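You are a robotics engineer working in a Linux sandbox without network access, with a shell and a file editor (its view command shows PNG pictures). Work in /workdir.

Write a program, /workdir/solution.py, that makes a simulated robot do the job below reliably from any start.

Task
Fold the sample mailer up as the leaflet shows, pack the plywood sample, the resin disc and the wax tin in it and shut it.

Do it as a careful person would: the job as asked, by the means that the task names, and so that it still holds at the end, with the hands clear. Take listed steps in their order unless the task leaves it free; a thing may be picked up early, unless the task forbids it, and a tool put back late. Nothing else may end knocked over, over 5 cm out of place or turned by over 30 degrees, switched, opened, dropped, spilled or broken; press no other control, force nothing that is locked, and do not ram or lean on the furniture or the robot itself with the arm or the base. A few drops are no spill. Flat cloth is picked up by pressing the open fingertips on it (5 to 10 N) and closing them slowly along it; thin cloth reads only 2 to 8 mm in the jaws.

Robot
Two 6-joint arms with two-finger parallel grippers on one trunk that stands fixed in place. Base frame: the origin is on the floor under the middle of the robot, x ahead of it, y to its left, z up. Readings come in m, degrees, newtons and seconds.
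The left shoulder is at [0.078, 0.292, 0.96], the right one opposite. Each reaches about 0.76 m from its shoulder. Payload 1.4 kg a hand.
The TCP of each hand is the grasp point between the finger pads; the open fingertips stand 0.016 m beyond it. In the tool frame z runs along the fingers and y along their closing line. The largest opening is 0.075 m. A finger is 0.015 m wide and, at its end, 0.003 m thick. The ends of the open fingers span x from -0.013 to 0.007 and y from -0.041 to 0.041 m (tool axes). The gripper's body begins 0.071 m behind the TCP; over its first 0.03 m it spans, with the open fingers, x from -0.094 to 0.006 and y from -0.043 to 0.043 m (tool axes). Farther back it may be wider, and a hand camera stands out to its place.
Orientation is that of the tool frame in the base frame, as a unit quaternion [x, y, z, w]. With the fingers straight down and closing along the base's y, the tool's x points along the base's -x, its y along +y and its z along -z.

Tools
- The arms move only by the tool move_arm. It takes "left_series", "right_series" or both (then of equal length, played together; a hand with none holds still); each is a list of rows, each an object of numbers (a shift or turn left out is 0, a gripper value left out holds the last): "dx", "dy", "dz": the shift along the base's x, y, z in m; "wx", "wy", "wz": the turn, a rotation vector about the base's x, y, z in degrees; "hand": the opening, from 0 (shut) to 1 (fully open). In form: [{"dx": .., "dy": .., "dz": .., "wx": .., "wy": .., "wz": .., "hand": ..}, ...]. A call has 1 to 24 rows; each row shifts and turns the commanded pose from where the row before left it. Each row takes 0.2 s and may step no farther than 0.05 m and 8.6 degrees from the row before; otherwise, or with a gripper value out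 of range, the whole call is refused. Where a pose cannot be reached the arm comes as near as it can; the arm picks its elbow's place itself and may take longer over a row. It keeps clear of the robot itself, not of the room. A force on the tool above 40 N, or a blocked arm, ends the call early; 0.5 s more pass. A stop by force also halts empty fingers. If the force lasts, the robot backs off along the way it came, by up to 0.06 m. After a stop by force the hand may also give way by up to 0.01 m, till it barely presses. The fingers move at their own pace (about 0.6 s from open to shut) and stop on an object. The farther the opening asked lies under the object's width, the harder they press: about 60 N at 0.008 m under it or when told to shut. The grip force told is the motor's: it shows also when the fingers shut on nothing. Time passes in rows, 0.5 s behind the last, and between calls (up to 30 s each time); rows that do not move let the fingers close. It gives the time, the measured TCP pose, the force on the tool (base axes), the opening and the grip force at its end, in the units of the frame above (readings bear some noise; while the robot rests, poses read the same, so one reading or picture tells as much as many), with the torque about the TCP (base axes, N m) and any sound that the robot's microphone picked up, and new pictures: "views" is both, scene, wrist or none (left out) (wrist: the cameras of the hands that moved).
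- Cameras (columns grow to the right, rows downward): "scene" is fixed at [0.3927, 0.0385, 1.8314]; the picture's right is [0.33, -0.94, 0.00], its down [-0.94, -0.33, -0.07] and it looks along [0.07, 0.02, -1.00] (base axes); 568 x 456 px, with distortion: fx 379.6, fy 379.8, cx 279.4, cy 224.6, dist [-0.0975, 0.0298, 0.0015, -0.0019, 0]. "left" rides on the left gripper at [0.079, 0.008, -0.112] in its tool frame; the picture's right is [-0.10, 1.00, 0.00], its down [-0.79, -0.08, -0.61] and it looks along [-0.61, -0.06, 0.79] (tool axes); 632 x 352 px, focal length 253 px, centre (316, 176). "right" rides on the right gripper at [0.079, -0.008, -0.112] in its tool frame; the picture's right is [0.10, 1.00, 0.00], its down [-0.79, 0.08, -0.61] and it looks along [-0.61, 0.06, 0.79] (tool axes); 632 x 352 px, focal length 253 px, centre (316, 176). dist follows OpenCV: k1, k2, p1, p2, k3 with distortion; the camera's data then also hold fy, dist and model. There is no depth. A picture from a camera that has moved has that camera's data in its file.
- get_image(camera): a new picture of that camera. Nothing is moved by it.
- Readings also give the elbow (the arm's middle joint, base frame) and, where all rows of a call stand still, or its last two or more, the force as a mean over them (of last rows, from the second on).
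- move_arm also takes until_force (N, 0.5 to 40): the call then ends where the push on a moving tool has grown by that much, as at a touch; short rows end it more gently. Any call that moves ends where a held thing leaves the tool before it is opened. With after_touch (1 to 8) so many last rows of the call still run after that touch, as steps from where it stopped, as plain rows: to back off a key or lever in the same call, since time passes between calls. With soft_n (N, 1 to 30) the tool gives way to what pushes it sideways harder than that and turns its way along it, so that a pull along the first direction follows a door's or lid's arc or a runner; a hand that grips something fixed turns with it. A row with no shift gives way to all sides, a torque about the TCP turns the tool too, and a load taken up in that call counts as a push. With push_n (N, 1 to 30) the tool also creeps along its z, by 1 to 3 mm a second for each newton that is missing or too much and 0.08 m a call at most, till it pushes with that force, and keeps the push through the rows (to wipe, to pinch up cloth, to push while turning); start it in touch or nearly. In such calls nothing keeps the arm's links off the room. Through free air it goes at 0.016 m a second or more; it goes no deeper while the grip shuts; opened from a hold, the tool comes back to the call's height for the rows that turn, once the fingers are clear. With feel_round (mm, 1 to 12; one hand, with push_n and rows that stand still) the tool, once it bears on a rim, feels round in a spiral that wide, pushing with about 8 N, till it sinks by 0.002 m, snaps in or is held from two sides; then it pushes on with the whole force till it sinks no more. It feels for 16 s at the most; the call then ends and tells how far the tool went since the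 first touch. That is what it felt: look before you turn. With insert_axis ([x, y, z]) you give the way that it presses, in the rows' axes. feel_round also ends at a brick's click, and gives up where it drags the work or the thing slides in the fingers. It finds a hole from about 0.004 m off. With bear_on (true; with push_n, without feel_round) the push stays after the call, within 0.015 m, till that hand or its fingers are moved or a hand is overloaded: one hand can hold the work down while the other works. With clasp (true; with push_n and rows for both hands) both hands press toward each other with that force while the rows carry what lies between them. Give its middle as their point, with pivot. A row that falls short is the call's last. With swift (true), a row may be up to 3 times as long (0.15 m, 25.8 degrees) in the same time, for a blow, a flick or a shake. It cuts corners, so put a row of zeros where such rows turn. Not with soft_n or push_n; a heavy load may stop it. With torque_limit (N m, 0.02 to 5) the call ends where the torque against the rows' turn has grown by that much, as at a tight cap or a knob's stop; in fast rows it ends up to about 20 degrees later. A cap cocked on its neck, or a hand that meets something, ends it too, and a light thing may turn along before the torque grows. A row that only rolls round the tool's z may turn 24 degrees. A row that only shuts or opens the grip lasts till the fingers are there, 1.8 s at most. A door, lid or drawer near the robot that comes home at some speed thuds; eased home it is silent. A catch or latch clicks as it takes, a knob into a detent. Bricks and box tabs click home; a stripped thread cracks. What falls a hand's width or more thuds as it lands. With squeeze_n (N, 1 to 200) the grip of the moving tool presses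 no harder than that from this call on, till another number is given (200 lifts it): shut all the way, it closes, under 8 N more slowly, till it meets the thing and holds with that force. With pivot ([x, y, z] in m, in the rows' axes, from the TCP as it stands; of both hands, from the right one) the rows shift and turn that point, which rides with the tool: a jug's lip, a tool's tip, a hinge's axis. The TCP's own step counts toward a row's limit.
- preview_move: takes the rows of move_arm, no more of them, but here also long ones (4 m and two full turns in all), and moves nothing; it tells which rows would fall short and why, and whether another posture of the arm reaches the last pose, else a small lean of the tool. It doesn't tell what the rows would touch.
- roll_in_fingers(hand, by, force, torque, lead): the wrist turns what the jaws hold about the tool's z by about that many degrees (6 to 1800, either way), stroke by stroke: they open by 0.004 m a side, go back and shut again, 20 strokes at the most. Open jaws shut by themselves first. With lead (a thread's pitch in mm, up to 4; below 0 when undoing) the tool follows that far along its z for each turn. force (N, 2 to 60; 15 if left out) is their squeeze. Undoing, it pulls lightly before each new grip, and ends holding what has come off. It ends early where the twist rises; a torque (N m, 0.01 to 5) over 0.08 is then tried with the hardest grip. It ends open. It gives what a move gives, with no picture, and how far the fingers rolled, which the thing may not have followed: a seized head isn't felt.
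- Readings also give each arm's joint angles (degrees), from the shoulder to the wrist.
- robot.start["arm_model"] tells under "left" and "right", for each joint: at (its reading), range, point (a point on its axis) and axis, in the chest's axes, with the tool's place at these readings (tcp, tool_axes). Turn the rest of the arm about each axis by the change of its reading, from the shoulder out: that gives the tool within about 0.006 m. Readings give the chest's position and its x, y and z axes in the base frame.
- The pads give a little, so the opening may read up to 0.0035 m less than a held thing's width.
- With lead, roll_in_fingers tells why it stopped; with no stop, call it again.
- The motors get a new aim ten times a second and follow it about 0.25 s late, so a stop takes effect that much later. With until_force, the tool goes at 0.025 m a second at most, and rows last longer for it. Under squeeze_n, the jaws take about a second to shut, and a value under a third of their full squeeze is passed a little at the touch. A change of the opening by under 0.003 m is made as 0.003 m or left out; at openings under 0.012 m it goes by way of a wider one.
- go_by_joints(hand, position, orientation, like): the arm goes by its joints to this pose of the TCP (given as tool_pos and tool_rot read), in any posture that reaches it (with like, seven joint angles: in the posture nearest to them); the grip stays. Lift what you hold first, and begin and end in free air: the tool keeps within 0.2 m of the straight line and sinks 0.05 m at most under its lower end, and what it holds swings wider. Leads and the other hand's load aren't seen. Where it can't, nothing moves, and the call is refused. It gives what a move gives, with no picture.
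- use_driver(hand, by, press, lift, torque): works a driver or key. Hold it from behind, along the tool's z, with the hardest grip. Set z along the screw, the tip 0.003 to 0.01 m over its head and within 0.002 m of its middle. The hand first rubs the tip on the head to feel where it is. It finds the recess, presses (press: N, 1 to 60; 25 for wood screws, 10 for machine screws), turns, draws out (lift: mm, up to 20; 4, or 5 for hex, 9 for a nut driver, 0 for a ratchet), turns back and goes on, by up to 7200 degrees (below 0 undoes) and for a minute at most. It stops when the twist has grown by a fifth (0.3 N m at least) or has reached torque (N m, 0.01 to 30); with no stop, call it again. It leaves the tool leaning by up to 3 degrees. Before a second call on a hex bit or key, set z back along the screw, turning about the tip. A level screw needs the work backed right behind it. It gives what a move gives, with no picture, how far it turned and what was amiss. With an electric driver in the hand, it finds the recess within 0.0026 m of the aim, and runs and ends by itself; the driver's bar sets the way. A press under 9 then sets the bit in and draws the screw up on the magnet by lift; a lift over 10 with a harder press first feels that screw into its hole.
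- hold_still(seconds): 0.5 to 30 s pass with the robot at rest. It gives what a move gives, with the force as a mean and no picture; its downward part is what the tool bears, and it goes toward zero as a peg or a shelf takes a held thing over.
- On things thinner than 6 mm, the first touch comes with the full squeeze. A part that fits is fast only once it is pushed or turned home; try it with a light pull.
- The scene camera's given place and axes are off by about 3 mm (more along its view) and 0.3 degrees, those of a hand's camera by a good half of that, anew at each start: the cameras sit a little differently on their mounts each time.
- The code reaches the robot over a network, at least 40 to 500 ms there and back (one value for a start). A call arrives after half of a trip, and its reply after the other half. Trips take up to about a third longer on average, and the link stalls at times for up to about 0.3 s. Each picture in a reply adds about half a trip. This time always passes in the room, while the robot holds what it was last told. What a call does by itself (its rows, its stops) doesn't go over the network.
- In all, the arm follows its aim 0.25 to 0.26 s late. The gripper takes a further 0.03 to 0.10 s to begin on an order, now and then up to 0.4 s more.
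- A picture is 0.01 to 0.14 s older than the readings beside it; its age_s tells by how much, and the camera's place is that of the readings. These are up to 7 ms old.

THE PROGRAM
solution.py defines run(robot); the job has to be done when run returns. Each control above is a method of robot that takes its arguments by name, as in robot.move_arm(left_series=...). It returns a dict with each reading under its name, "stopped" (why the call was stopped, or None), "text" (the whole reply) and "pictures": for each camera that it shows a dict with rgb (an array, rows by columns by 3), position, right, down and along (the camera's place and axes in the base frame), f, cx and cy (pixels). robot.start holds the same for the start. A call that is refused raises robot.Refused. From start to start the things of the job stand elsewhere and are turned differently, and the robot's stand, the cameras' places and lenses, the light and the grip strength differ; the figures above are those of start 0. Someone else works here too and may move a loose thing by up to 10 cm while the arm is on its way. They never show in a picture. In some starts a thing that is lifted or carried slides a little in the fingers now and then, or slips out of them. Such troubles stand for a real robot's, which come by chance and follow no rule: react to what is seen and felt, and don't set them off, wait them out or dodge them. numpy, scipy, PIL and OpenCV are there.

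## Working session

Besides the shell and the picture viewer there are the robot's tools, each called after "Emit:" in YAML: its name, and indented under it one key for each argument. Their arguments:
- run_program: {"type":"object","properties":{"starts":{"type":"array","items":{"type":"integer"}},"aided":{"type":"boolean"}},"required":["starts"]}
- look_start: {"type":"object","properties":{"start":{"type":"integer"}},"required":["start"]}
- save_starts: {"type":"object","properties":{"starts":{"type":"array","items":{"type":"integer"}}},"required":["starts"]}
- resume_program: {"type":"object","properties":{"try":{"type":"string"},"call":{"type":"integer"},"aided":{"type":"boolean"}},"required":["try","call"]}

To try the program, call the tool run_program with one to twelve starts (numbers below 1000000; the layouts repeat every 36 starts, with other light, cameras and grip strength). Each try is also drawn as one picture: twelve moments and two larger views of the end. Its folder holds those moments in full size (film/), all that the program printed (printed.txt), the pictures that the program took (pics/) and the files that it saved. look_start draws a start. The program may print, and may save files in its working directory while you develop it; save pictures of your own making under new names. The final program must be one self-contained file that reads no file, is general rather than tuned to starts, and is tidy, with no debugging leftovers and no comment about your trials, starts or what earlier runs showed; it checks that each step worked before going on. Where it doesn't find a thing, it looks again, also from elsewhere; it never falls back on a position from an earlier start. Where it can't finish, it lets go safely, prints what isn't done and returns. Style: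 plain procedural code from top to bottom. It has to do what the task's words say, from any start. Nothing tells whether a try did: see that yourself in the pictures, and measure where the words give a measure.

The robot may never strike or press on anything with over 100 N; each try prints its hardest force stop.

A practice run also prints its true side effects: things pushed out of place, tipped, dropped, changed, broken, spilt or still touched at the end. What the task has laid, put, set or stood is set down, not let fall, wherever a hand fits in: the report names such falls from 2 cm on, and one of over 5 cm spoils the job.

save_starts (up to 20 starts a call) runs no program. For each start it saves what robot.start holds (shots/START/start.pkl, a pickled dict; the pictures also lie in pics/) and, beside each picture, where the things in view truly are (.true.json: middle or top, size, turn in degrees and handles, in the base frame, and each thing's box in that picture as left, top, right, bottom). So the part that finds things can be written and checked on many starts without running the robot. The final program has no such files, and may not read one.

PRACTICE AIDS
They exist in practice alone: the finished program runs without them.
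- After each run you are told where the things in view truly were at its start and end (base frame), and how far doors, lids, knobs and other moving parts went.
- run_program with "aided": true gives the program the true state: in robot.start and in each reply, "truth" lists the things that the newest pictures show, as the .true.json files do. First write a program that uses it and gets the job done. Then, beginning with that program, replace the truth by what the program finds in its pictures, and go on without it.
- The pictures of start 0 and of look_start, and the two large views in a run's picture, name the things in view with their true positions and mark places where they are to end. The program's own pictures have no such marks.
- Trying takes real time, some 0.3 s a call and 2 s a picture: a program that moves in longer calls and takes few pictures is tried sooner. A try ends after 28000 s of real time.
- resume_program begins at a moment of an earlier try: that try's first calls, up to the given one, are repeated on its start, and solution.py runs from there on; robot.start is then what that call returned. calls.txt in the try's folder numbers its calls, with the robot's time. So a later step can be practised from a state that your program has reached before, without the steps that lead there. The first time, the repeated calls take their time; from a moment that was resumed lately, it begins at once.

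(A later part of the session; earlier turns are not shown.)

```bash
cd /workdir && cat src/f_fold.py
```

```text
# ---------------------------------------------------------------- folding

def wait(seconds):
    take(S["robot"].hold_still(seconds=seconds))


def check(crease, *names, slid=3.0):
    """Looks how a crease stands after it was bent, and where the mailer has slid to."""
    may_have_slid(slid, slid / 2.5)
    look("scene", *names, guesses=[{crease: angle} for angle in range(0, 111, 10)])
    say('check ' + crease); est()
    return folds()[crease]


def poke(hand, name, y, tool, lift, enough):
    """Gets a flat panel to stand off the table, by a push on its edge and a quick lift through the given places."""
    def pad(x, z):
        return at(hand, (x, y, z), tool, 60, -1)

    edge = 135.5 if name == "wing" else 219.0
    go(hand, pad(edge + 8, 45))
    look(hand)
    for push in (18, 20, 22, 24):
        go(hand, pad(edge + 7, 5))
        press(hand, 10, 4)
        level = tip_of(hand, -1)[2]
        go(hand, pad(edge + 6, level), pad(edge - 4, level), pad(edge - push, level - 1.2), speed=40)
        say(f'push {push} level {level:.1f}', hand, finger=-1)
        go(hand, *[pad(x - push, z + level) for x, z in lift], speed=250)
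        wait(2)
        say('up', hand, finger=-1)
        go(hand, pad(edge, lift[-1][1]), pad(edge + 12, 45))
        expect({hand + " " + name: 16}, 12)
        if name == "top":
            expect({hand + " outer": 2, hand + " inner": 2}, 3)
        may_have_slid(1.5, 0.7)
        look(hand)
        say('free', hand, finger=-1); est()
        if free_edge(hand, "wing" if name == "wing" else "inner", edge)[2] > enough:
            return
    raise Trouble(f"the {hand} {name} did not come up")


def free_edge(hand, panel, x):
    """Where the point of a panel is now that lay at this x when flat."""
    r, shift = panel_frames(own_folds(hand))["right " + panel]
    return r @ [x, 160 if panel == "wing" else 0, 0] + shift


def lid_tool(angle):
    return held(*[np.interp(angle, [0, 40, 75, 110, 146], values) for values in
                  ([65, 62, 85, 130, 170], [52, 52, 48, 42, 35], [-25, -27, -10, 10, 20])])


def lift_by_wing(hand, crease, angle):
    """Slides a finger under the raised wing to its root, and bends the blank up about a crease that is held down."""
    tool = held(80, 54, -12)

    def root(lift, x=80):
        return at(hand, turn([lift, 0, 0]) @ [x, 165 - crease, 0] + [0, crease, 0], tool)

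    go(hand, at(hand, (150, 165, 60), tool), at(hand, (146, 165, 5), tool))
    go(hand, at(hand, (89, 165, 5), tool), speed=60)
    say('wedged', hand)
    go(hand, root(5, 84), *map(root, np.linspace(12, angle, 7)), speed=120)
    wait(3)
    snap('scene'); say('lifted', hand)
    go(hand, *map(root, np.linspace(angle, 22, 6)[1:]))
    go(hand, root(18, 150))


def own_folds(hand, **changes):
    """The creases' angles with this hand's end of the box taken as the right one."""
    angles = {name.replace(hand, "right"): angle for name, angle in folds().items() if OTHER[hand] not in name}
    return {**angles, **{name if name in PANELS else "right " + name.replace("_", " "): angle
                         for name, angle in changes.items()}}


def ear_tool(name, angle):
    if name == "front ear":
        return held(45, 33, -10)
    return held(*[np.interp(angle, [0, 45, 90, 120, 155], values) for values in
                  ([45, 45, 45, 48, 55], [43, 41, 42, 42, 42], [-15, -18, -55, -80, -92])])


def fold_ear(hand, name):
    """Sweeps an ear round till it nearly lies on its wall, so that it springs back to square."""
    def pose(angle, gap=0.0):
        return against(hand, "right " + name, (122, -64 if name == "front ear" else 66),
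                       own_folds(hand, **{name: angle}), ear_tool(name, angle), gap)

    r, _ = mailer_frame()
    outward = r @ [-SIDE[hand], 0, 0]
    start = folds()[hand + " " + name]
    go(hand, shifted(pose(start, 10), 50 * outward + [0, 0, 50]), pose(start, 10))
    say('before', hand)
    follow(hand, map(pose, (25, 50, 75, 100, 122, 142, 157, 160)))
    wait(3)
    say('held', hand)
    go(hand, *[pose(angle, 4) for angle in (135, 110, 85, 65)])
    go(hand, shifted(pose(65, 4), 50 * outward + [0, 0, 50]))
    expect({hand + " " + name: 92}, 8)


def push_front(hand, angles, seconds):
    """Bends the front wall in through these angles."""
    tool = held(180, 38, 0)

    def pose(angle, gap=0.0):
        spot = (38, -46.5 - np.interp(angle, [28, 60, 90], [26, 38, 47]))
        return against(hand, "front", spot, own_folds(hand, front=angle), tool, gap, level=True)

    start = folds()["front"]
    go(hand, shifted(pose(start, 12), [0, 0, 50]), pose(start, 12))
    follow(hand, map(pose, angles), mailer_frame()[0] @ [0, 12 if start < 50 else 3, 0])
    wait(seconds)
    say('held', hand)
    go(hand, *[pose(angle, 4) for angle in (130, 110, 90, 70) if angle < angles[-1]])
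    go(hand, at(hand, (100, -100, 90), tool))
    expect({"front": 81}, 4)


def push_back(hand, angles, seconds):
    """Bends the back wall in through these angles, by a push on the far corner of the flap."""
    def pose(angle, gap=0.0):
        bent = np.interp(angle, [start, start + 20], [0, 10 if start < 55 else 4])
        return against(hand, "flap", (64, 215), own_folds(hand, back=angle, lid=bent), lid_tool(angle), gap)

    start, outward = folds()["back"], mailer_frame()[0] @ [-SIDE[hand], 0, 0]
    go(hand, at(hand, (200, 60, 150), lid_tool(start)), shifted(pose(start, 14), 100 * outward), pose(start, 14))
    follow(hand, map(pose, angles))
    wait(seconds)
    say('held', hand)
    go(hand, *[pose(angle, 4) for angle in (125, 105, 85, 65) if angle < angles[-1]])
    go(hand, shifted(pose(65, 4), 110 * outward))
    expect({"back": 79, "lid": 2}, 4)


def tilted(tilt, lean=30):
    """Jaws across a side wall, the hand tilted outward, and leaning to the front to keep clear of the lid."""
    return turn([0, tilt, 0]) @ held(90, lean, -90)


def crease_side(hand):
    """Stands a side's inner wall up by a push on its edge, and bends it far back, so that it stays square."""
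    def pad(x, z, tilt):
        return at(hand, (x, -20, z), tilted(tilt, 26), 70, -1)

    poke(hand, "top", -20, tilted(6, 26), [(210, 30), (197, 62)], 9)
    x, _, z = free_edge(hand, "inner", 219)
    z = max(6, z - 8)
    go(hand, pad(x + 12, z, 20), pad(x - 3, z, 20))
    go(hand, pad(194, max(z, 26), 20), pad(181, 46, 20), pad(163, 56, 22))
    snap('scene'); say('up', hand, finger=-1)
    go(hand, pad(147, 47, 28), pad(129, 41, 32), pad(113, 31, 35), pad(107, 20, 35))
    wait(3)
    snap('scene'); say('over', hand, finger=-1)
    go(hand, pad(125, 36, 35), pad(150, 48, 28), pad(180, 45, 10))
    expect({hand + " top": 88, hand + " inner": 5, hand + " outer": 2}, 6)


def raise_side(hand):
    """Lifts the outer wall by the standing inner wall, so that it stays off the table."""
    def grip(outer, opening=0.0):
        tilt = -0.1 * outer
        tip = 98.2 + 58 * cos(outer) + 36 * sin(tilt), -14, 1.3 + 58 * sin(outer) + 36 * cos(tilt)
        return at(hand, tip, tilted(tilt), opening)

    go(hand, grip(0, 44))
    go(hand, grip(0), squeeze_n=30)
    say('gripped', hand)
    go(hand, *map(grip, (15, 30, 45, 60, 76)))
    wait(2)
    snap('scene'); say('raised', hand)
    go(hand, *map(grip, (60, 45)))
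    go(hand, grip(45, 50), squeeze_n=200)
    go(hand, at(hand, (135, -15, 125), tilted(0), 46), at(hand, (190, -15, 120), tilted(25), 46))
    expect({hand + " outer": 42, hand + " top": 66, hand + " inner": 0}, 8)


def roll_side(hand):
    """Takes the side's top between the jaws, rolls it over the ears and squeezes the tab into its slot."""
    def jaws(x, z, tilt, opening):
        return at(hand, (x, np.interp(z, [10, 38], [0, -8]) if tilt < 10 else -8 - tilt / 6, z),
                  tilted(tilt, 32 - tilt / 7), opening, -1)

    def across(x, opening, z=12):
        return at(hand, (x, 0, z), tilted(0, 32), opening)

    go(hand, jaws(215, 50, 52, 54), jaws(176, 18, 52, 54), jaws(150, 15, 52, 54))
    snap('scene'); say('before', hand, finger=-1)
    if not follow(hand, [jaws(*values) for values in (
            (134, 28, 52, 54), (115, 43, 52, 54), (100, 48, 50, 54), (99, 48, 38, 54), (100, 44, 20, 52),
            (102, 38, 2, 48), (103, 24, 0, 44), (103, 12, 0, 40))]):
        raise Trouble('blocked')
    go(hand, across(89, 30))
    snap('scene'); say('narrowed', hand)
    go(hand, across(89, 0), squeeze_n=200)
    snap('scene'); say('squeezed', hand)
    seat(hand)


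def seat(hand):
    def across(x, opening, z=12):
        return at(hand, (x, 0, z), tilted(0, 32), opening)

    clicks = S["clicks"]
    go(hand, across(94, 0))
    wall = tip_of(hand)[0]
    for _ in range(4):
        go(hand, across(wall, 18), across(wall, 18, 26))
        go(hand, across(wall, 0, 26), squeeze_n=2)
        tab(hand, 'light')
        go(hand, across(wall, 0, 11), speed=15)
        tab(hand, 'dragged')
        go(hand, across(wall, 18))
        tab(hand, 'open')
        if S["clicks"] > clicks:
            break
    go(hand, across(wall, 30), squeeze_n=200)
    go(hand, at(hand, (wall, -7, 78), tilted(0), 30), at(hand, (wall - 2, -7, 78), tilted(0)))
    go(hand, at(hand, (wall - 2, -7, 64), tilted(0)))
    press(hand, 10, 4)
    snap('scene'); say('pressed', hand)
    go(hand, at(hand, (wall, -10, 90), tilted(0)), at(hand, (170, -10, 110), tilted(15)))
    expect({hand + " " + name: 90 for name in ("outer", "top", "inner")}, 3)
    expect({hand + " " + name: 90 for name in ("front ear", "back ear")}, 1)
    expect({"front": 88, "back": 87}, 2)


def lift_walls(holder, worker):
    """Gives the front and back creases a first bend, lifting the blank by a wing of the lid."""
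    pressing, poking = held(120, 24, -45), held(90, 22, -77)
    move(220, **{holder: way_to(holder, at(holder, (90, 90, 110), pressing, 60), 110),
                 worker: way_to(worker, at(worker, (170, 130, 100), poking, 60), 110)})
    look("scene", holder, worker)
    hold(holder, (58, 128), pressing)
    poke(worker, "wing", 166, poking, [(130, 22), (121, 36)], 20)
    for crease, y, spot, tool, angle, enough in (("front", -46.5, (-10, -59), held(175, 16, -40), 74, 22),
                                                 ("back", 46.5, (45, 20), held(180, 34, -15), 82, 30)):
        for more in (0, 6, 10):
            go(holder, shifted(aimed(holder), [0, 0, 50]), at(holder, (50, 20, 90), tool))
            hold(holder, spot, tool, 20)
            may_have_slid(2, 1)
            look(worker)
            lift_by_wing(worker, y, angle + more)
            go(holder, shifted(aimed(holder), [0, 0, 12]), speed=15)
            move(**{holder: [shifted(aimed(holder), [0, 0, 50])], worker: [at(worker, (190, 90, 120), held(85, 30, -12))]})
            expect({crease: enough + 9, worker + " wing": 32}, 6)
            if check(crease, holder, worker, slid=10 if crease == "front" else 4) > enough:
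                break
        else:
            raise Trouble(f"the {crease} wall does not lift")


def make_room():
    """Shoves a blank that lies too near the chest away from it, by the front edges of both side walls."""
    tool = held(70, 14, 60)
    for _ in range(3):
        if S["x"][0] > WORK_X - 16:
            return
        way = mailer_frame()[0] @ [0, WORK_X - S["x"][0] + 14, 0]
        move(**{hand: way_to(hand, at(hand, (190, -60, 7), tool), 100) for hand in HANDS})
        for hand in HANDS:
            press(hand, 8, 3)
        move(60, **{hand: [shifted(aimed(hand), way - [0, 0, 2])] for hand in HANDS})
        move(**{hand: [shifted(aimed(hand), [-10, 0, 100])] for hand in HANDS})
        S["x"][0] = WORK_X - 3
        check("front", *HANDS, slid=10)


def stand_walls(holder, worker):
    """Bends the front wall and then the back wall far in, so that they spring back upright."""
    make_room()
    move(**{holder: [at(holder, (150, 0, 100), held(160, 30, 0))], worker: [at(worker, (190, -20, 110), held(130, 33, 0))]})
    for _ in range(3):
        hold(holder, (45, 22), held(180, 30, 0), 30)
        go(worker, at(worker, (110, -112, 90), held(180, 36, 0)))
        may_have_slid(2, 1)
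        look(worker)
        start = folds()["front"]
        push_front(worker, [start + 6, *[a for a in (48, 62, 77, 92, 107, 122, 136, 148, 150) if a > start + 10]], 4)
        let_go(holder, 70)
        if check("front", worker) > 70:
            break
    else:
        raise Trouble("the front wall does not stand")
    for _ in range(3):
        go(worker, at(worker, (200, -20, 120), held(130, 36, 0)))
        go(holder, at(holder, (110, 0, 110), held(135, 30, -5)), at(holder, (150, 15, 90), held(90, 30, -5)))
        hold(holder, (150, 25), held(90, 30, -5), 28)
        start = folds()["back"]
        push_back(worker, [start + 10, *[a for a in (70, 90, 108, 124, 136, 142) if a > start + 15]], 4)
        let_go(holder, 70)
        if check("back", holder) > 70:
            return
    raise Trouble("the back wall does not stand")


def hold_bottom(holder, worker):
    """Presses the box down from inside, at the end that is not worked on."""
    tool = held(90, 31, -65)
    move(**{holder: [at(holder, (190, -20, 110), tool)], worker: [at(worker, (200, 0, 110), held(60, 35, -10))]})
    may_have_slid(2, 1)
    look("scene", holder, worker)
    go(holder, at(holder, (60, -8, 105), tool))
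    hold(holder, (48, -2), tool, 25)
    may_have_slid(1, 0.5)


def leave_bottom(holder):
    tool = held(90, 31, -65)
    go(holder, at(holder, (50, -4, 30), tool), at(holder, (60, -10, 105), tool), at(holder, (190, -20, 110), tool))


def fold_ears(worker):
    hold_bottom(OTHER[worker], worker)
    for name in ("back ear", "front ear"):
        for _ in range(3):
            fold_ear(worker, name)
            expect({wall: folds()[wall] for wall in ("front", "back")}, 4)
            if check(worker + " " + name, worker, slid=1) > 72:
                break
        else:
            raise Trouble(f"the {worker} {name} does not stay in")
    go(worker, at(worker, (200, 0, 110), held(60, 35, -10)))
    leave_bottom(OTHER[worker])


def square_walls(worker):
    """Nudges the front and back walls upright again, so that the ears lie where the side walls will come."""
    push_back(worker, (78, 88), 0.5)
    go(worker, at(worker, (200, 0, 130), held(120, 38, 0)), at(worker, (130, -90, 90), held(180, 38, 0)))
    push_front(worker, (82, 89), 0.5)
    go(worker, at(worker, (200, -40, 110), held(130, 20, 0)))


def lock_side(worker, first):
    hold_bottom(OTHER[worker], worker)
    if first:
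        square_walls(worker)
        say('squared'); est()
    crease_side(worker)
    snap('scene'); say('creased')
    raise_side(worker)
    snap('scene'); say('raised')
    roll_side(worker)
    leave_bottom(OTHER[worker])
    may_have_slid(4, 1.5)
    expect({worker + " wing": 0}, 8)
    look("scene", *HANDS)
    say('locked'); est()
```

```bash
cd /workdir && cat src/g_pack.py src/h_shut.py src/y_main.py src/z_debug.py; cat f.sh d9.py d10.py t6.py
```

```text
# ---------------------------------------------------------------- packing

PLACE_IN_BOX = {PLY: (2, 2), DISC: (49, 9), TIN: (47, 9)}


def in_box(item, place):
    """A place on the table in the terms of at() for the item's hand, with the yaw counted from the mailer's."""
    r, origin = mailer_frame()
    x, y, _ = r.T @ ([*place[:2], TABLE] - origin)
    return np.array([-SIDE[HAND_FOR[item]] * x, y, wrap(2 * (place[2] - S["x"][POSE][2])) / 2])


def put_in(item):
    """Carries the item in the hand into the box; False if it is lost on the way."""
    hand = HAND_FOR[item]
    tool = held(90, 30, -90) if item == PLY else held(180, 11, -90)
    x, y = PLACE_IN_BOX[item]
    wide = 0 if item == PLY else 7
    travel(hand, at(hand, (300, -18, 36), turn([0, 0, -25 * (item != PLY)]) @ tool), 36, 150)
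    go(hand, at(hand, (185, -18, 45), tool))
    if not holds(item):
        return False
    may_have_slid(2, 1)
    look(hand)
    tip = tip_of(hand)
    r, origin = mailer_frame()
    near = origin + r @ (tip * [-SIDE[hand], 1, 1])
    score, place = find_item(item, shoot(hand), near, 24, tip[2] - GRASP_HEIGHT)
    off = (in_box(item, place) - [*tip[:2], 0]) * (score > 0.25)
    snap('scene'); say(f'in hand {item} {score:.2f} {off}', hand); things()
    if item == PLY:
        tool = turn([0, 0, -np.clip(off[2], -8, 8)]) @ tool
        y -= off[1]
    else:
        x -= off[0]
    go(hand, at(hand, (150, -18, 86), tool), at(hand, (x + wide, -12, 86), tool), at(hand, (x + wide, y, 78), tool))
    if not holds(item):
        return False
    follow(hand, [at(hand, (x + wide, y, 55), tool), at(hand, (x + wide, y, 32), tool),
                  at(hand, (x + wide, y, 15), tool), at(hand, (x, y, 14), tool)], speed=70)
    say('lowered', hand)
    release(item, 6)
    say('released', hand)
    opening = aimed(hand)[2]
    go(hand, at(hand, (x + 1, y, 40), tool, opening), at(hand, (x + wide, y - 3, 85), tool, opening), speed=90)
    S["items"][item] = np.array([*(origin + r @ [-SIDE[hand] * PLACE_IN_BOX[item][0], y, 0])[:2], 0])
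    score, place = find_item(item, shoot(hand), S["items"][item], 60, CARD)
    snap('scene'); say(f'packed {item} {score:.2f} {in_box(item, place)}', hand); things()
    go(hand, at(hand, (x + wide, -15, 95), tool, opening), at(hand, (250, -15, 100), held(130 - 40 * (item == PLY), 20, -45), opening))
    return True


def pack(item):
    hand = HAND_FOR[item]
    for _ in range(5):
        if pick(item, [PACKING_LEAN[item]]) is None:
            park(item)
        elif put_in(item):
            return
        else:
            go(hand, (*aimed(hand)[:2], 75), squeeze_n=200)
            search_items([item])
    raise Trouble(f"the {item} cannot be packed")


# ---------------------------------------------------------------- shutting

def grip_front(hand, x=48, lean=14, force=24):
    """Takes the front wall between the jaws and presses the box on the table."""
    tool = held(180, lean, 0)
    go(hand, at(hand, (x + 15, -60, 100), tool, 30), at(hand, (x + 8, -47.5, 72), tool, 30),
       at(hand, (x, -47.5, 38), tool, 30))
    go(hand, at(hand, (x, -47.5, 38), tool))
    press(hand, force, 5)
    say('front gripped', hand)


def free_front(hand):
    go(hand, shifted(aimed(hand), [0, 0, true_arm(hand)[0][2] - aimed(hand)[0][2]]))
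    go(hand, (*aimed(hand)[:2], 30))
    let_go(hand, 55)


def fold_wing(hand):
    """Sweeps a wing forward with one finger, till the jaws can pinch it against the lid."""
    tool = held(180, 55, 0)
    r, shift = panel_frames(folds())["lid"]
    _, lid, z = r @ [0, 156, CARD / 2] + shift

    def front_pad(x, y):
        return at(hand, (x, lid + y, z), tool, max(0, 14 - y), 1)

    go(hand, at(hand, (175, 20, 130), held(160, 50, 0)), at(hand, (160, lid + 30, z), held(165, 55, 0)), front_pad(117, 30))
    say('behind', hand, finger=1)
    follow(hand, [front_pad(*place) for place in ((117, -5), (113, -22), (102, -34), (86, -39), (70, -36), (60, -28))])
    go(hand, at(hand, (58, lid - 4, z), tool, 42))
    go(hand, at(hand, (58, lid - 4, z), tool, 10))
    wait(3)
    snap('scene'); say('pinched', hand)
    go(hand, at(hand, (58, lid - 4, z), tool, 42))
    go(hand, front_pad(66, -36), front_pad(110, -40), at(hand, (165, 0, 130), held(160, 50, 0), 54))
    expect({hand + " wing": 98}, 8)


def on_lid(panel, y, lid, flap, x=0.0, depth=0.0):
    """Where a point of the lid or the flap is at these angles; depth counts from the outer face inward."""
    r, shift = panel_frames({"back": np.interp(lid, [-6, 0, 9], [85, 89, 91]), "lid": lid, "flap": flap})[panel]
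    return r @ [x, y, depth] + shift


def bend_flap(hand):
    """Grips the flap by its corner and turns it forward, while the lid is kept from coming along."""
    def grip(lid, flap, opening=0.0, out=0.0):
        tip = on_lid("flap", 219 + 0.5 * out, lid, flap, 58 + 0.87 * out, CARD / 2)
        return at(hand, tip, turn([lid + flap - 2, 0, 0]) @ held(180, 58, 0), opening)

    lid = folds()["lid"]
    go(hand, at(hand, (150, 20, 190), held(165, 50, 0), 40), grip(lid, 0, 40, 50), grip(lid, 0, 40))
    go(hand, grip(lid, 0))
    say('flap gripped', hand)
    follow(hand, [grip(*angles) for angles in ((-3, 20), (-7, 42), (-11, 62), (-14, 82))])
    wait(3)
    snap('scene'); say('flap bent', hand)
    go(hand, grip(-12, 64), grip(-4, 48))
    go(hand, grip(-4, 48, 24))
    go(hand, grip(-4, 48, 24, 60))
    expect({"lid": -3, "flap": 47}, 6)


def shut_lid(hand):
    """Pinches the flap's crease between the fingertips, leads the flap in behind the front wall and presses."""
    def tool(pitch):
        return turn([pitch, 0, 0]) @ held(180, 10, 0)

    def pinch(lid, flap, pitch, slack, gap=0.0):
        opening = min(52, 35 * sin(flap) / cos(lid - pitch) + 2 + slack) if flap > 90 else 52
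        return at(hand, on_lid("flap", 194.3 + 35, lid, flap, 22, -gap), tool(pitch), opening, 1)

    def push(lid, pitch, opening):
        return at(hand, on_lid("lid", 166, lid, 90, 22), tool(pitch), opening, -1)

    lid, flap = folds()["lid"], folds()["flap"]
    go(hand, at(hand, (110, 40, 200), held(170, 35, -45), 52), pinch(lid, flap, 14, 0, 14))
    follow(hand, [pinch(*values) for values in (
        (lid, flap, 12, 0), (4, 62, 10, 0), (8, 82, 8, 0), (10, 100, 6, 12), (11, 114, 5, 7), (13, 126, 5, 0),
        (24, 126, 12, 0), (35, 126, 19, 0), (45, 126, 25, 0), (54, 126, 30, 0), (62, 124, 33, 0))], speed=80)
    go(hand, push(68, 15, 44), push(74, 0, 50), speed=80)
    snap('scene'); say('in', hand)
    go(hand, push(82, 0, 50), push(88, 0, 50), speed=60)
    snap('scene'); say('down', hand)
    press(hand, 15, 4)
    wait(3)
    snap('scene'); say('pressed', hand)
    let_go(hand, 50)


def close_box():
    for holder, worker in (HANDS[::-1], HANDS):
        move(**{hand: [at(hand, (165, -40, 130), held(160, 30, 0), 30)] for hand in HANDS})
        may_have_slid(2, 1)
        look("scene", *HANDS)
        grip_front(holder)
        fold_wing(worker)
        check(worker + " wing", worker)
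        if holder == "right":
            free_front(holder)
    bend_flap(worker)
    free_front(holder)
    go(holder, at(holder, (190, -40, 130), held(150, 30, 0), 60))
    check("flap", *HANDS, slid=4)
    checkpoint()
    shut_lid(worker)
    snap('scene'); say('shut')


# ---------------------------------------------------------------- the job

def begin(robot):
    start_state()
    S.update(robot=robot, reply=robot.start, items={}, clicks=0)
    S["sent"] = {hand: (*read_pose(hand), 75.0) for hand in HANDS}


def arrange():
    survey()
    print('edge', S['edge']); say('surveyed'); est(); things()
    for item in SIZE:
        if abs(S["items"][item][1]) < 350:
            park(item)
    slide_blank()
    snap('scene'); say('placed'); est(); things()


def pack_all():
    for item in SIZE:
        pack(item)


STAGES = [arrange, lambda: lift_walls("right", "left"), lambda: stand_walls("right", "left"),
          lambda: fold_ears("left"), lambda: fold_ears("right"), lambda: lock_side("left", True),
          lambda: lock_side("right", False), pack_all, close_box]
# ==== development only
import pickle, copy, time, os
np.set_printoptions(precision=1, suppress=True, linewidth=220)
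LOG=[]; MOVES=[]; T0=time.time()
SHORT={'front wall':'front','back wall':'back','lid':'lid','tuck flap':'flap'}
for _h in HANDS:
    SHORT.update({_h+' '+a:_h+' '+b for a,b in (('front ear','front ear'),('back ear','back ear'),('lid wing','wing'),('outer wall','outer'),('wall top','top'),('inner wall','inner'))})
def abbr(n): return ''.join(w[0] for w in n.split()).upper() if ' ' in n else n
def truth_of(r):
    T={t['name']:t for t in (r.get('truth') or [])}
    return T,{SHORT[k[14:]]:t['now'] for k,t in T.items() if k[14:] in SHORT}
def say(tag,*hands,**kw):
    r=S['reply']; T,A=truth_of(r); m=T.get('sample mailer')
    print(f"#{S.get('n',0)} {r['time']:.0f}s/{time.time()-T0:.0f} {tag}",*[f"{h[0].upper()} {tip_of(h,kw.get('finger',0))} F{np.array(r[h+'_force'])} o{r[h+'_opening']*1000:.0f}" for h in hands],
          ' '.join(f"{abbr(k)}={A[k]:.1f}" for k in CREASES if k in A and abs(A[k])>=0.3), (f"M{np.array(m['centre'])*1000} {m['yaw']:.0f} t{m['tilt']}" if m else ''),flush=True)
def est(tag=''):
    sd=np.sqrt(np.diag(S['cov']))[FOLDS]
    print('   est',tag,S['x'][POSE],' '.join(f"{abbr(k)}={a:.0f}~{s:.0f}" for (k,a),s in zip(folds().items(),sd) if abs(a)>=2),flush=True)
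_take=take
def take(reply):
    S['n']=S.get('n',0)+1
    extra=[x for x in reply['text'].split('\n') if x and not x.startswith(('left_','right_','time','chest','stops so far')) and 'joints allow' not in x]
    if any('as much as was asked' in x for x in extra): pass
    elif extra or reply['stopped']: print('   !!',S['n'],[x[:260] for x in extra] or reply['stopped'],flush=True)
    MOVES.append((S['n'],copy.deepcopy(S['sent']),{k:v for k,v in reply.items() if k!='pictures'},S['x'].copy()))
    return _take(reply)
_use=use_picture
def use_picture(name,picture):
    before=(S['x'].copy(),S['cov'].copy(),dict(S['grey']))
    share=_use(name,picture)
    LOG.append(dict(n=S['n'],name=name,picture=picture,reply={k:v for k,v in S['reply'].items() if k!='pictures'},before=before,x=S['x'].copy(),share=share))
    if share<0.7: print('   pic',S['n'],name,round(share,2))
    return share
def shoot(name):
    r=S['robot'].get_image(camera=name); picture=r['pictures'][name]; S['n']=S.get('n',0)+1
    if 'truth' in r: S['reply']=dict(S['reply'],truth=r['truth'])
    LOG.append(dict(n=S['n'],name=name,picture=picture,reply={k:v for k,v in S['reply'].items() if k!='pictures'},x=S['x'].copy(),shot=True,grey=dict(S['grey'])))
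    return view_of(name,picture)
def things():
    T=truth_of(S['reply'])[0]
    print('   true',*[f"{n[:3]} {np.array(T[n]['centre'])*1000} y{T[n]['yaw']:.0f} t{T[n].get('tilt')}" for n in SIZE if n in T],'| est',*[f"{n[:3]} {p}" for n,p in S['items'].items()],flush=True)
_look=look
def look(*names,**k):
    S['n']=S.get('n',0)+len(names); return _look(*names,**k)
def checkpoint():
    pickle.dump({k:v for k,v in S.items() if k!='robot'},open(f"state_{S['n']}.pkl",'wb')); print('   checkpoint',S['n'],flush=True)
def restore(robot,path):
    S.update(pickle.load(open(path,'rb'))); S['robot']=robot; S['reply']=dict(S['reply'],**{k:v for k,v in robot.start.items() if k!='pictures'}) if 'left_tool_pos' in robot.start else S['reply']
def aided_start(robot):
    start_state(); S.update(robot=robot,reply=robot.start,pictures={},n=0)
    S['sent']={h:(*read_pose(h),75.0) for h in HANDS}
    m=truth_of(robot.start)[0]['sample mailer']
    for j,v in enumerate([m['centre'][0]*1000,m['centre'][1]*1000,m['yaw']]): reset(j,v,0.6)
def snap(*names):
    for n in names:
        r=S['robot'].get_image(camera=n); S['n']+=1
        if 'truth' in r: S['reply']=dict(S['reply'],truth=r['truth'])
def run(robot):
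    try: experiment(robot)
    finally: pickle.dump(LOG,open('log.pkl','wb')); pickle.dump(MOVES,open('moves.pkl','wb'))
def sync():
    """aided: take mailer pose and folds from the truth"""
    T,A=truth_of(S['reply']); m=T.get('sample mailer')
    if m:
        for j,v in enumerate([m['centre'][0]*1000,m['centre'][1]*1000,m['yaw']]): reset(j,v,0.6)
    expect(A,0.5)
def rewind(robot,run,state,n):
    """state of an earlier checkpoint, with the commands and estimate of call n of that run"""
    restore(robot,f'/workdir/runs/{state}')
    m=[m for m in pickle.load(open(f'/workdir/runs/{run}/moves.pkl','rb')) if m[0]<=n][-1]
    S['sent'],S['x'],S['n']=m[1],m[3],n
    if 'left_tool_pos' not in robot.start or robot.start['time']==0: S['reply']=m[2]
def tab(hand,tag):
    snap('scene'); A=truth_of(S['reply'])[1]; o,t,i=[A.get(hand+' '+k,np.nan) for k in('outer','top','inner')]; r=S['reply']
    print(f"#{S['n']} {tag} O={o:.1f} T={t:.1f} I={i:.1f} tab x={98.2+58*cos(o)+6.9*cos(o+t)+59.2*cos(o+t+i):.2f} z={1.3+58*sin(o)+6.9*sin(o+t)+59.2*sin(o+t+i):.2f} open {r[hand+'_opening']*1000:.1f} grip {r[hand+'_grip_force']:.0f} F{np.array(r[hand+'_force'])} tip {tip_of(hand)}",flush=True)
#!/bin/bash
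# f.sh RUN START FROM TO [drop-regex]: lines between two stage marks
sed -n "/== stage $3/,/== stage $4/p" runs/$1_start$2/printed.txt | sed -E "s/ (${5:-xxx})=[-0-9.~]+//g; s/np\.(float|int)64//g" | cut -c1-${W:-200}
# d9.py RUN HAND A B [finger]: aim and tip in the mailer's frame per call
import sys
exec(open('/workdir/dev.py').read())
import pickle,glob
run,hand,a,b=sys.argv[1],sys.argv[2],int(sys.argv[3]),int(sys.argv[4]); fg=int(sys.argv[5]) if len(sys.argv)>5 else 0
start_state()
for n,sent,r,x in pickle.load(open(glob.glob(f'runs/{run}*/moves.pkl')[0],'rb')):
    S['reply']=r; S['x']=x; S['sent']=sent
    if a<=n<=b: print(n, round(r['time'],1), 'aim',local(hand,aimed(hand),fg).round(1),'tip',tip_of(hand,fg).round(1),'F',r[hand+'_force'],round(r[hand+'_opening']*1000), [l[:100] for l in r['text'].split('\n') if 'heard' in l or 'stopped' in l])
# d10.py RUN A B names...: true crease angles per call
import sys,pickle,glob
exec(open('/workdir/dev.py').read()); exec(open('/workdir/src/z_debug.py').read())
run,a,b=sys.argv[1],int(sys.argv[2]),int(sys.argv[3]); names=sys.argv[4].split(','); hand=sys.argv[5]
start_state()
for n,sent,r,x in pickle.load(open(glob.glob(f'runs/{run}*/moves.pkl')[0],'rb')):
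    S['reply']=r; S['x']=x; S['sent']=sent
    if a<=n<=b:
        T,A=truth_of(r); A={abbr(k):v for k,v in A.items()}; m=T.get('sample mailer')
        print(n,round(r['time'],1),*[f"{k}={A.get(k,np.nan):.1f}" for k in names],tip_of(hand),'F',r[hand+'_force'],f"o{r[hand+'_opening']*1000:.1f} g{r[hand+'_grip_force']:.0f}",m and m['tilt'],'click' if 'click' in r['text'] else '')
exec(open('dev.py').read())
import warnings; warnings.simplefilter('ignore')
def load(run,n):
    L=pickle.load(open(f'runs/{run}/log.pkl','rb')); e=[e for e in L if e['n']==n][0]
    S.clear(); start_state(); S.update(reply=e['reply'],x=e['x'].copy(),grey=dict(e.get('grey') or e['before'][2])); return e
if __name__=='__main__':
    ims=[]
    for run,n in (('059_start20',21),('059_start0',21),('059_start16',21)):
        e=load(run,n); v=view_of(e['name'],e['picture']); T={t['name']:t for t in e['reply']['truth']}; c=np.array(T[PLY]['centre'])*1000
        xs,ys=(np.arange(m-170,m+170,1) for m in c[:2]); logs=from_above(v,xs,ys,18); m=np.nan_to_num(item_map(PLY,v,logs,1))
        ims.append(np.hstack([cv2.resize(e['picture']['rgb'],(610,340)),np.nan_to_num(np.exp(logs)).clip(0,255).astype(np.uint8)[::-1,::-1],np.dstack([np.uint8(m*255)[::-1,::-1]]*3)]))
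    Image.fromarray(np.vstack(ims)).save('v/a.png')
```

```bash
cd /workdir; for r in 060_start0 060_start15 060_start20 062_start0; do echo == $r; grep -E "tab x|click" runs/$r/printed.txt | sed -E 's/ tip .*//' | cut -c1-130; done
```

```text
== 060_start0
#424 light O=89.7 T=71.1 I=102.6 tab x=85.18 z=2.76 open 13.2 grip 5 F[ 0.9 -0.2  0. ]
#426 dragged O=89.9 T=69.6 I=108.8 tab x=90.08 z=2.54 open 10.2 grip 6 F[-2.1  0.8  9.5]
#428 open O=89.7 T=69.7 I=108.7 tab x=90.08 z=2.56 open 18.2 grip 0 F[-1.5  0.7  0. ]
#431 light O=90.0 T=68.8 I=111.3 tab x=91.87 z=2.60 open 8.6 grip 39 F[ 1.5 -1.2  0.1]
#433 dragged O=90.4 T=69.4 I=110.6 tab x=91.73 z=2.48 open 8.6 grip 40 F[-11.2   1.6  30. ]
#435 open O=90.0 T=69.2 I=105.8 tab x=86.59 z=2.78 open 17.5 grip 0 F[ 0.6 -1.3  1.7]
#438 light O=89.4 T=73.2 I=98.8 tab x=83.37 z=2.83 open 14.5 grip 5 F[-0.9  0.3 -0.4]
#440 dragged O=89.9 T=69.5 I=108.3 tab x=89.47 z=2.58 open 10.9 grip 4 F[-2.8  1.4  8.9]
#442 open O=89.7 T=69.8 I=108.1 tab x=89.56 z=2.57 open 17.8 grip 0 F[-0.3  1.   2.1]
#445 light O=90.1 T=69.2 I=110.9 tab x=91.85 z=2.54 open 8.6 grip 51 F[-3.3  3.5 -0.1]
#447 dragged O=90.1 T=71.2 I=108.9 tab x=91.77 z=2.31 open 9.2 grip 6 F[-0.2 -0.9  5.4]
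#449 open O=89.9 T=69.8 I=104.6 tab x=85.95 z=2.79 open 18.2 grip 0 F[-0.2  0.4  1. ]
#527 light O=89.5 T=70.5 I=104.5 tab x=86.55 z=2.73 open 12.5 grip 6 F[ 0.1  0.4 -0.2]
#529 dragged O=89.9 T=69.6 I=110.5 tab x=91.84 z=2.52 open 9.2 grip 9 F[-1.3 -1.5  3.7]
#531 open O=89.3 T=72.5 I=100.3 tab x=84.22 z=2.81 open 18.2 grip 1 F[0.7 0.5 1.4]
#534 light O=89.3 T=72.6 I=100.3 tab x=84.32 z=2.79 open 14.5 grip 2 F[-0.1 -0.3  0.3]
#536 dragged O=89.8 T=69.6 I=107.4 tab x=88.64 z=2.62 open 11.9 grip 4 F[-0.8 -1.   1. ]
#538 open O=89.6 T=69.9 I=107.1 tab x=88.63 z=2.62 open 17.8 grip 0 F[ 1.1  1.7 -1.6]
#541 light O=89.7 T=69.8 I=107.2 tab x=88.63 z=2.61 open 11.2 grip 3 F[0.4 0.1 0.1]
#543 dragged O=89.7 T=69.9 I=107.8 tab x=89.35 z=2.57 open 11.2 grip 3 F[-1.2 -2.2  5.2]
#545 open O=89.7 T=69.9 I=107.8 tab x=89.35 z=2.57 open 18.2 grip 0 F[-0.7 -1.   0.5]
#548 light O=90.0 T=68.8 I=111.3 tab x=91.87 z=2.60 open 8.6 grip 51 F[3.2 2.9 0. ]
#550 dragged O=90.0 T=70.5 I=109.5 tab x=91.70 z=2.40 open 9.2 grip 6 F[-0.5  0.1  6.9]
#552 open O=89.5 T=70.5 I=104.6 tab x=86.65 z=2.72 open 18.2 grip 0 F[-0.7  0.9  1.9]
== 060_start15
#399 light O=89.5 T=72.0 I=101.2 tab x=84.64 z=2.77 open 13.7 grip 7 F[ 4.1 -2.6  0.4]
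#401 dragged O=90.1 T=67.8 I=112.2 tab x=91.81 z=2.70 open 8.6 grip 36 F[-4.3  0.6 14.4]
#403 open O=89.9 T=69.0 I=105.4 tab x=85.98 z=2.88 open 17.6 grip 0 F[ 0.2 -0.3  2.1]
#406 light O=89.9 T=69.3 I=106.7 tab x=87.62 z=2.70 open 11.5 grip 6 F[-1.6  1.3 -0.8]
#408 dragged O=90.2 T=69.1 I=111.0 tab x=91.85 z=2.54 open 8.6 grip 39 F[-5.   2.5  0.9]
#410 open O=90.0 T=68.8 I=106.3 tab x=86.71 z=2.81 open 17.6 grip 1 F[ 0.3 -0.6  0.4]
#413 light O=89.2 T=74.1 I=97.5 tab x=82.94 z=2.84 open 15.1 grip 3 F[ 2.7 -1.8  0.1]
#415 dragged O=90.2 T=69.2 I=110.9 tab x=91.85 z=2.53 open 8.6 grip 12 F[-1.7  1.2  8.7]
#417 open O=90.0 T=69.0 I=105.0 tab x=85.57 z=2.90 open 17.6 grip 1 F[-1.4 -0.7  2.2]
#420 light O=89.3 T=73.1 I=99.3 tab x=83.79 z=2.80 open 14.4 grip 4 F[ 1.1 -1.  -0.3]
#422 dragged O=90.0 T=70.7 I=109.5 tab x=91.89 z=2.38 open 8.6 grip 52 F[-7.4  2.9  4.6]
#424 open O=89.9 T=69.5 I=105.7 tab x=86.79 z=2.74 open 17.6 grip 0 F[-1.1 -0.7 -0.2]
== 060_start20
#378 light O=89.9 T=69.7 I=105.2 tab x=86.47 z=2.75 open 12.6 grip 2 F[-1.6  0.9  0.1]
#380 dragged O=90.1 T=69.3 I=106.2 tab x=87.10 z=2.70 open 13.0 grip 4 F[-1.8  1.3  6.1]
#382 open O=89.9 T=69.4 I=106.2 tab x=87.20 z=2.72 open 18.0 grip 0 F[-0.9 -0.1  1.4]
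#385 light O=89.7 T=70.4 I=104.2 tab x=86.14 z=2.74 open 12.8 grip 5 F[ 0.9  0.2 -0.5]
#387 dragged O=90.4 T=71.6 I=108.5 tab x=91.75 z=2.23 open 8.4 grip 44 F[-3.   1.1 13.8]
#389 open O=90.1 T=71.3 I=107.6 tab x=90.53 z=2.31 open 18.4 grip 0 F[-1.   0.3  0.1]
#392 light O=90.0 T=71.7 I=108.5 tab x=91.86 z=2.27 open 8.6 grip 46 F[-3.3  2.1  0. ]
#394 dragged O=90.2 T=74.2 I=106.0 tab x=91.77 z=1.96 open 9.2 grip 5 F[-1.4  0.8  6.2]
#396 open O=89.7 T=74.3 I=104.7 tab x=90.53 z=2.02 open 18.4 grip 0 F[-0.9 -0.4  1.3]
#399 light O=89.6 T=77.0 I=103.3 tab x=91.79 z=1.70 open 8.6 grip 46 F[ 2.5 -1.7  0.5]
#401 dragged O=89.6 T=78.2 I=102.1 tab x=91.76 z=1.56 open 9.6 grip 5 F[-0.5  0.8  6.3]
#403 open O=89.5 T=77.8 I=101.3 tab x=90.53 z=1.63 open 18.4 grip 0 F[-1.9  0.8  0. ]
   !! 408 ['heard: click']
#490 light O=90.0 T=70.3 I=109.8 tab x=91.81 z=2.43 open 8.6 grip 36 F[-0.9 -1.8 -0.3]
#492 dragged O=90.4 T=76.2 I=104.1 tab x=91.81 z=1.70 open 8.8 grip 36 F[-12.9  -3.9  29.9]
   !! 493 ['heard: click']
#494 open O=89.5 T=81.7 I=97.5 tab x=90.54 z=1.17 open 17.8 grip 0 F[-0.4 -0.6  2.6]
== 062_start0
#422 waited O=90.4 T=67.2 I=112.8 tab x=91.83 z=2.73 open 8.3 grip 60 F[-0.2  1.3 -0.4]
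#424 open O=90.0 T=68.9 I=108.0 tab x=88.56 z=2.67 open 10.6 grip 0 F[ 1.5 -1.9 -1.5]
#426 high O=89.5 T=73.3 I=98.6 tab x=83.26 z=2.80 open 13.9 grip 1 F[-0.7  0.4  0.2]
#428 grip O=90.0 T=68.5 I=111.5 tab x=91.78 z=2.63 open 8.9 grip 13 F[-0.3  1.7 -0.3]
#430 grip O=89.9 T=68.5 I=111.5 tab x=91.78 z=2.64 open 8.9 grip 13 F[-0.9  1.8  0.2]
#432 z 43 O=89.9 T=68.6 I=111.4 tab x=91.78 z=2.63 open 8.9 grip 13 F[-3.   1.6  5.6]
#434 z 39 O=90.1 T=69.9 I=110.1 tab x=91.72 z=2.46 open 8.9 grip 13 F[-4.3  2.3 13.5]
#436 z 35 O=90.4 T=71.1 I=108.9 tab x=91.66 z=2.29 open 9.2 grip 15 F[-7.3  2.4 17.2]
#438 z 31 O=90.4 T=71.4 I=108.7 tab x=91.76 z=2.26 open 9.2 grip 14 F[-6.7  2.6 17.3]
#440 z 26 O=90.4 T=71.8 I=108.3 tab x=91.74 z=2.21 open 9.2 grip 15 F[-6.6  1.5 18.6]
#442 z 20 O=90.4 T=72.0 I=108.1 tab x=91.73 z=2.19 open 9.2 grip 15 F[-6.1  2.5 18.3]
#444 open O=90.0 T=69.2 I=109.4 tab x=90.30 z=2.57 open 18.2 grip 0 F[-1.2 -0.7  2.5]
#446 waited O=89.7 T=69.7 I=108.8 tab x=90.19 z=2.56 open 18.2 grip 0 F[-1.6  0.1  2. ]
```

```bash
cd /workdir && for r in 055 056; do echo == $r; grep -hE "tab x|click" runs/${r}_*/printed.txt | cut -c1-150; done; cat exp.py
```

```text
== 055
#363 start O=89.8 T=69.5 I=109.1 tab x=90.29 z=2.56 open 29.9 grip 0 F[ 0.8 -1.3 -0.9] tip [94.9  1.3 11.8]
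#366 squeeze 4 O=90.0 T=70.1 I=109.9 tab x=91.71 z=2.45 open 9.4 grip 7 F[ 1.6 -0.2  0. ] tip [94.5  1.9 12.2]
#369 squeeze 7 O=90.0 T=70.2 I=109.9 tab x=91.81 z=2.44 open 9.4 grip 7 F[ 1.2 -0.8 -0.3] tip [94.5  1.9 12.2]
#372 squeeze 10 O=90.0 T=70.3 I=109.8 tab x=91.81 z=2.43 open 9.4 grip 7 F[ 2.  -0.7  0.4] tip [94.5  1.9 12.2]
#375 squeeze 13 O=90.0 T=70.5 I=109.6 tab x=91.80 z=2.40 open 9.0 grip 10 F[ 2.2 -1.3  1.3] tip [94.9  1.9 12.3]
#378 squeeze 16 O=90.0 T=70.5 I=109.6 tab x=91.80 z=2.40 open 9.0 grip 17 F[-0.1 -1.4 -0.3] tip [95.   2.2 12.7]
#381 squeeze 19 O=90.0 T=70.5 I=109.6 tab x=91.80 z=2.40 open 9.0 grip 17 F[ 0.   0.  -0.9] tip [95.   2.2 12.7]
#384 squeeze 22 O=90.0 T=70.5 I=109.6 tab x=91.80 z=2.40 open 8.6 grip 23 F[-1.2  1.8  0.1] tip [93.9  2.1 12.4]
#387 squeeze 26 O=90.0 T=70.5 I=109.6 tab x=91.80 z=2.40 open 8.6 grip 23 F[-0.2  0.7  0.9] tip [93.9  2.1 12.4]
#390 squeeze 30 O=90.0 T=70.5 I=109.6 tab x=91.80 z=2.40 open 8.6 grip 28 F[0.3 0.1 0.9] tip [94.1  2.3 12.7]
#393 squeeze 36 O=90.0 T=70.5 I=109.6 tab x=91.80 z=2.40 open 8.6 grip 35 F[-0.8 -0.2  0.2] tip [94.5  2.4 12.5]
#396 squeeze 44 O=90.0 T=70.5 I=109.6 tab x=91.80 z=2.40 open 8.6 grip 35 F[0.2 0.  0.4] tip [94.5  2.4 12.5]
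#399 squeeze 20 O=90.0 T=70.6 I=109.5 tab x=91.80 z=2.39 open 9.0 grip 20 F[ 1.6 -1.7  0.4] tip [94.5  2.5 12.5]
#402 squeeze 10 O=90.0 T=70.8 I=109.3 tab x=91.79 z=2.37 open 9.0 grip 13 F[-1.7  0.5  0.2] tip [94.5  2.3 12.4]
#405 squeeze 6 O=89.9 T=71.0 I=109.1 tab x=91.78 z=2.36 open 9.4 grip 7 F[ 1.3 -0.6 -0.3] tip [94.2  2.5 12.4]
#408 squeeze 4 O=89.9 T=71.0 I=109.1 tab x=91.78 z=2.36 open 9.4 grip 8 F[0.6 0.1 0.6] tip [94.2  2.5 12.5]
#411 squeeze 2 O=89.9 T=71.2 I=108.9 tab x=91.77 z=2.33 open 9.4 grip 6 F[-2.   0.1  0.2] tip [95.4  2.8 12.3]
#414 squeeze 1 O=89.9 T=72.8 I=107.4 tab x=91.82 z=2.15 open 9.4 grip 6 F[-0.6  1.3  1.1] tip [94.2  2.  12.3]
   !! 415 ['heard: click']
#416 open 15 O=89.6 T=81.6 I=97.6 tab x=90.55 z=1.17 open 15.1 grip 0 F[ 1.3  0.5 -0.8] tip [95.1  1.2 12.1]
#418 twist -4 O=89.6 T=81.6 I=97.6 tab x=90.55 z=1.17 open 15.1 grip 0 F[-3.4  2.6  1.4] tip [94.4  1.1 12.1]
== 056
#360 light O=90.0 T=69.9 I=110.2 tab x=91.82 z=2.47 open 9.0 grip 19 F[ 0.7 -1.3 -0.2] tip [95.5  0.3 25.7]
   !! 361 ['heard: click']
#362 dragged O=90.0 T=94.4 I=86.1 tab x=91.84 z=-0.43 open 9.4 grip 21 F[-11.    3.1  27.7] tip [94.7  4.5 18.2]
#364 open O=89.5 T=94.4 I=84.8 tab x=90.48 z=-0.36 open 18.4 grip 0 F[-0.1 -0.8  2.1] tip [95.1  1.1 13. ]


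def experiment(robot):
    rewind(robot,'060_start0','060_start0/state_343.pkl',420)
    hand='left'
    def across(x, opening, z, tilt=0):
        return at(hand, (x, 0, z), tilted(tilt, 32), opening)
    wait(4); tab(hand,'waited')
    go(hand, across(95, 13, 12), squeeze_n=200); tab(hand,'open')
    go(hand, across(95, 13, 47)); tab(hand,'high')
    go(hand, across(95, 7, 47)); tab(hand,'grip')
    wait(1); tab(hand,'grip')
    for z in (43,39,35,31,26,20):
        go(hand, across(95, 7, z),speed=20); tab(hand,f'z {z}')
    go(hand, across(95, 18, 20)); tab(hand,'open')
    wait(3); tab(hand,'waited')
```

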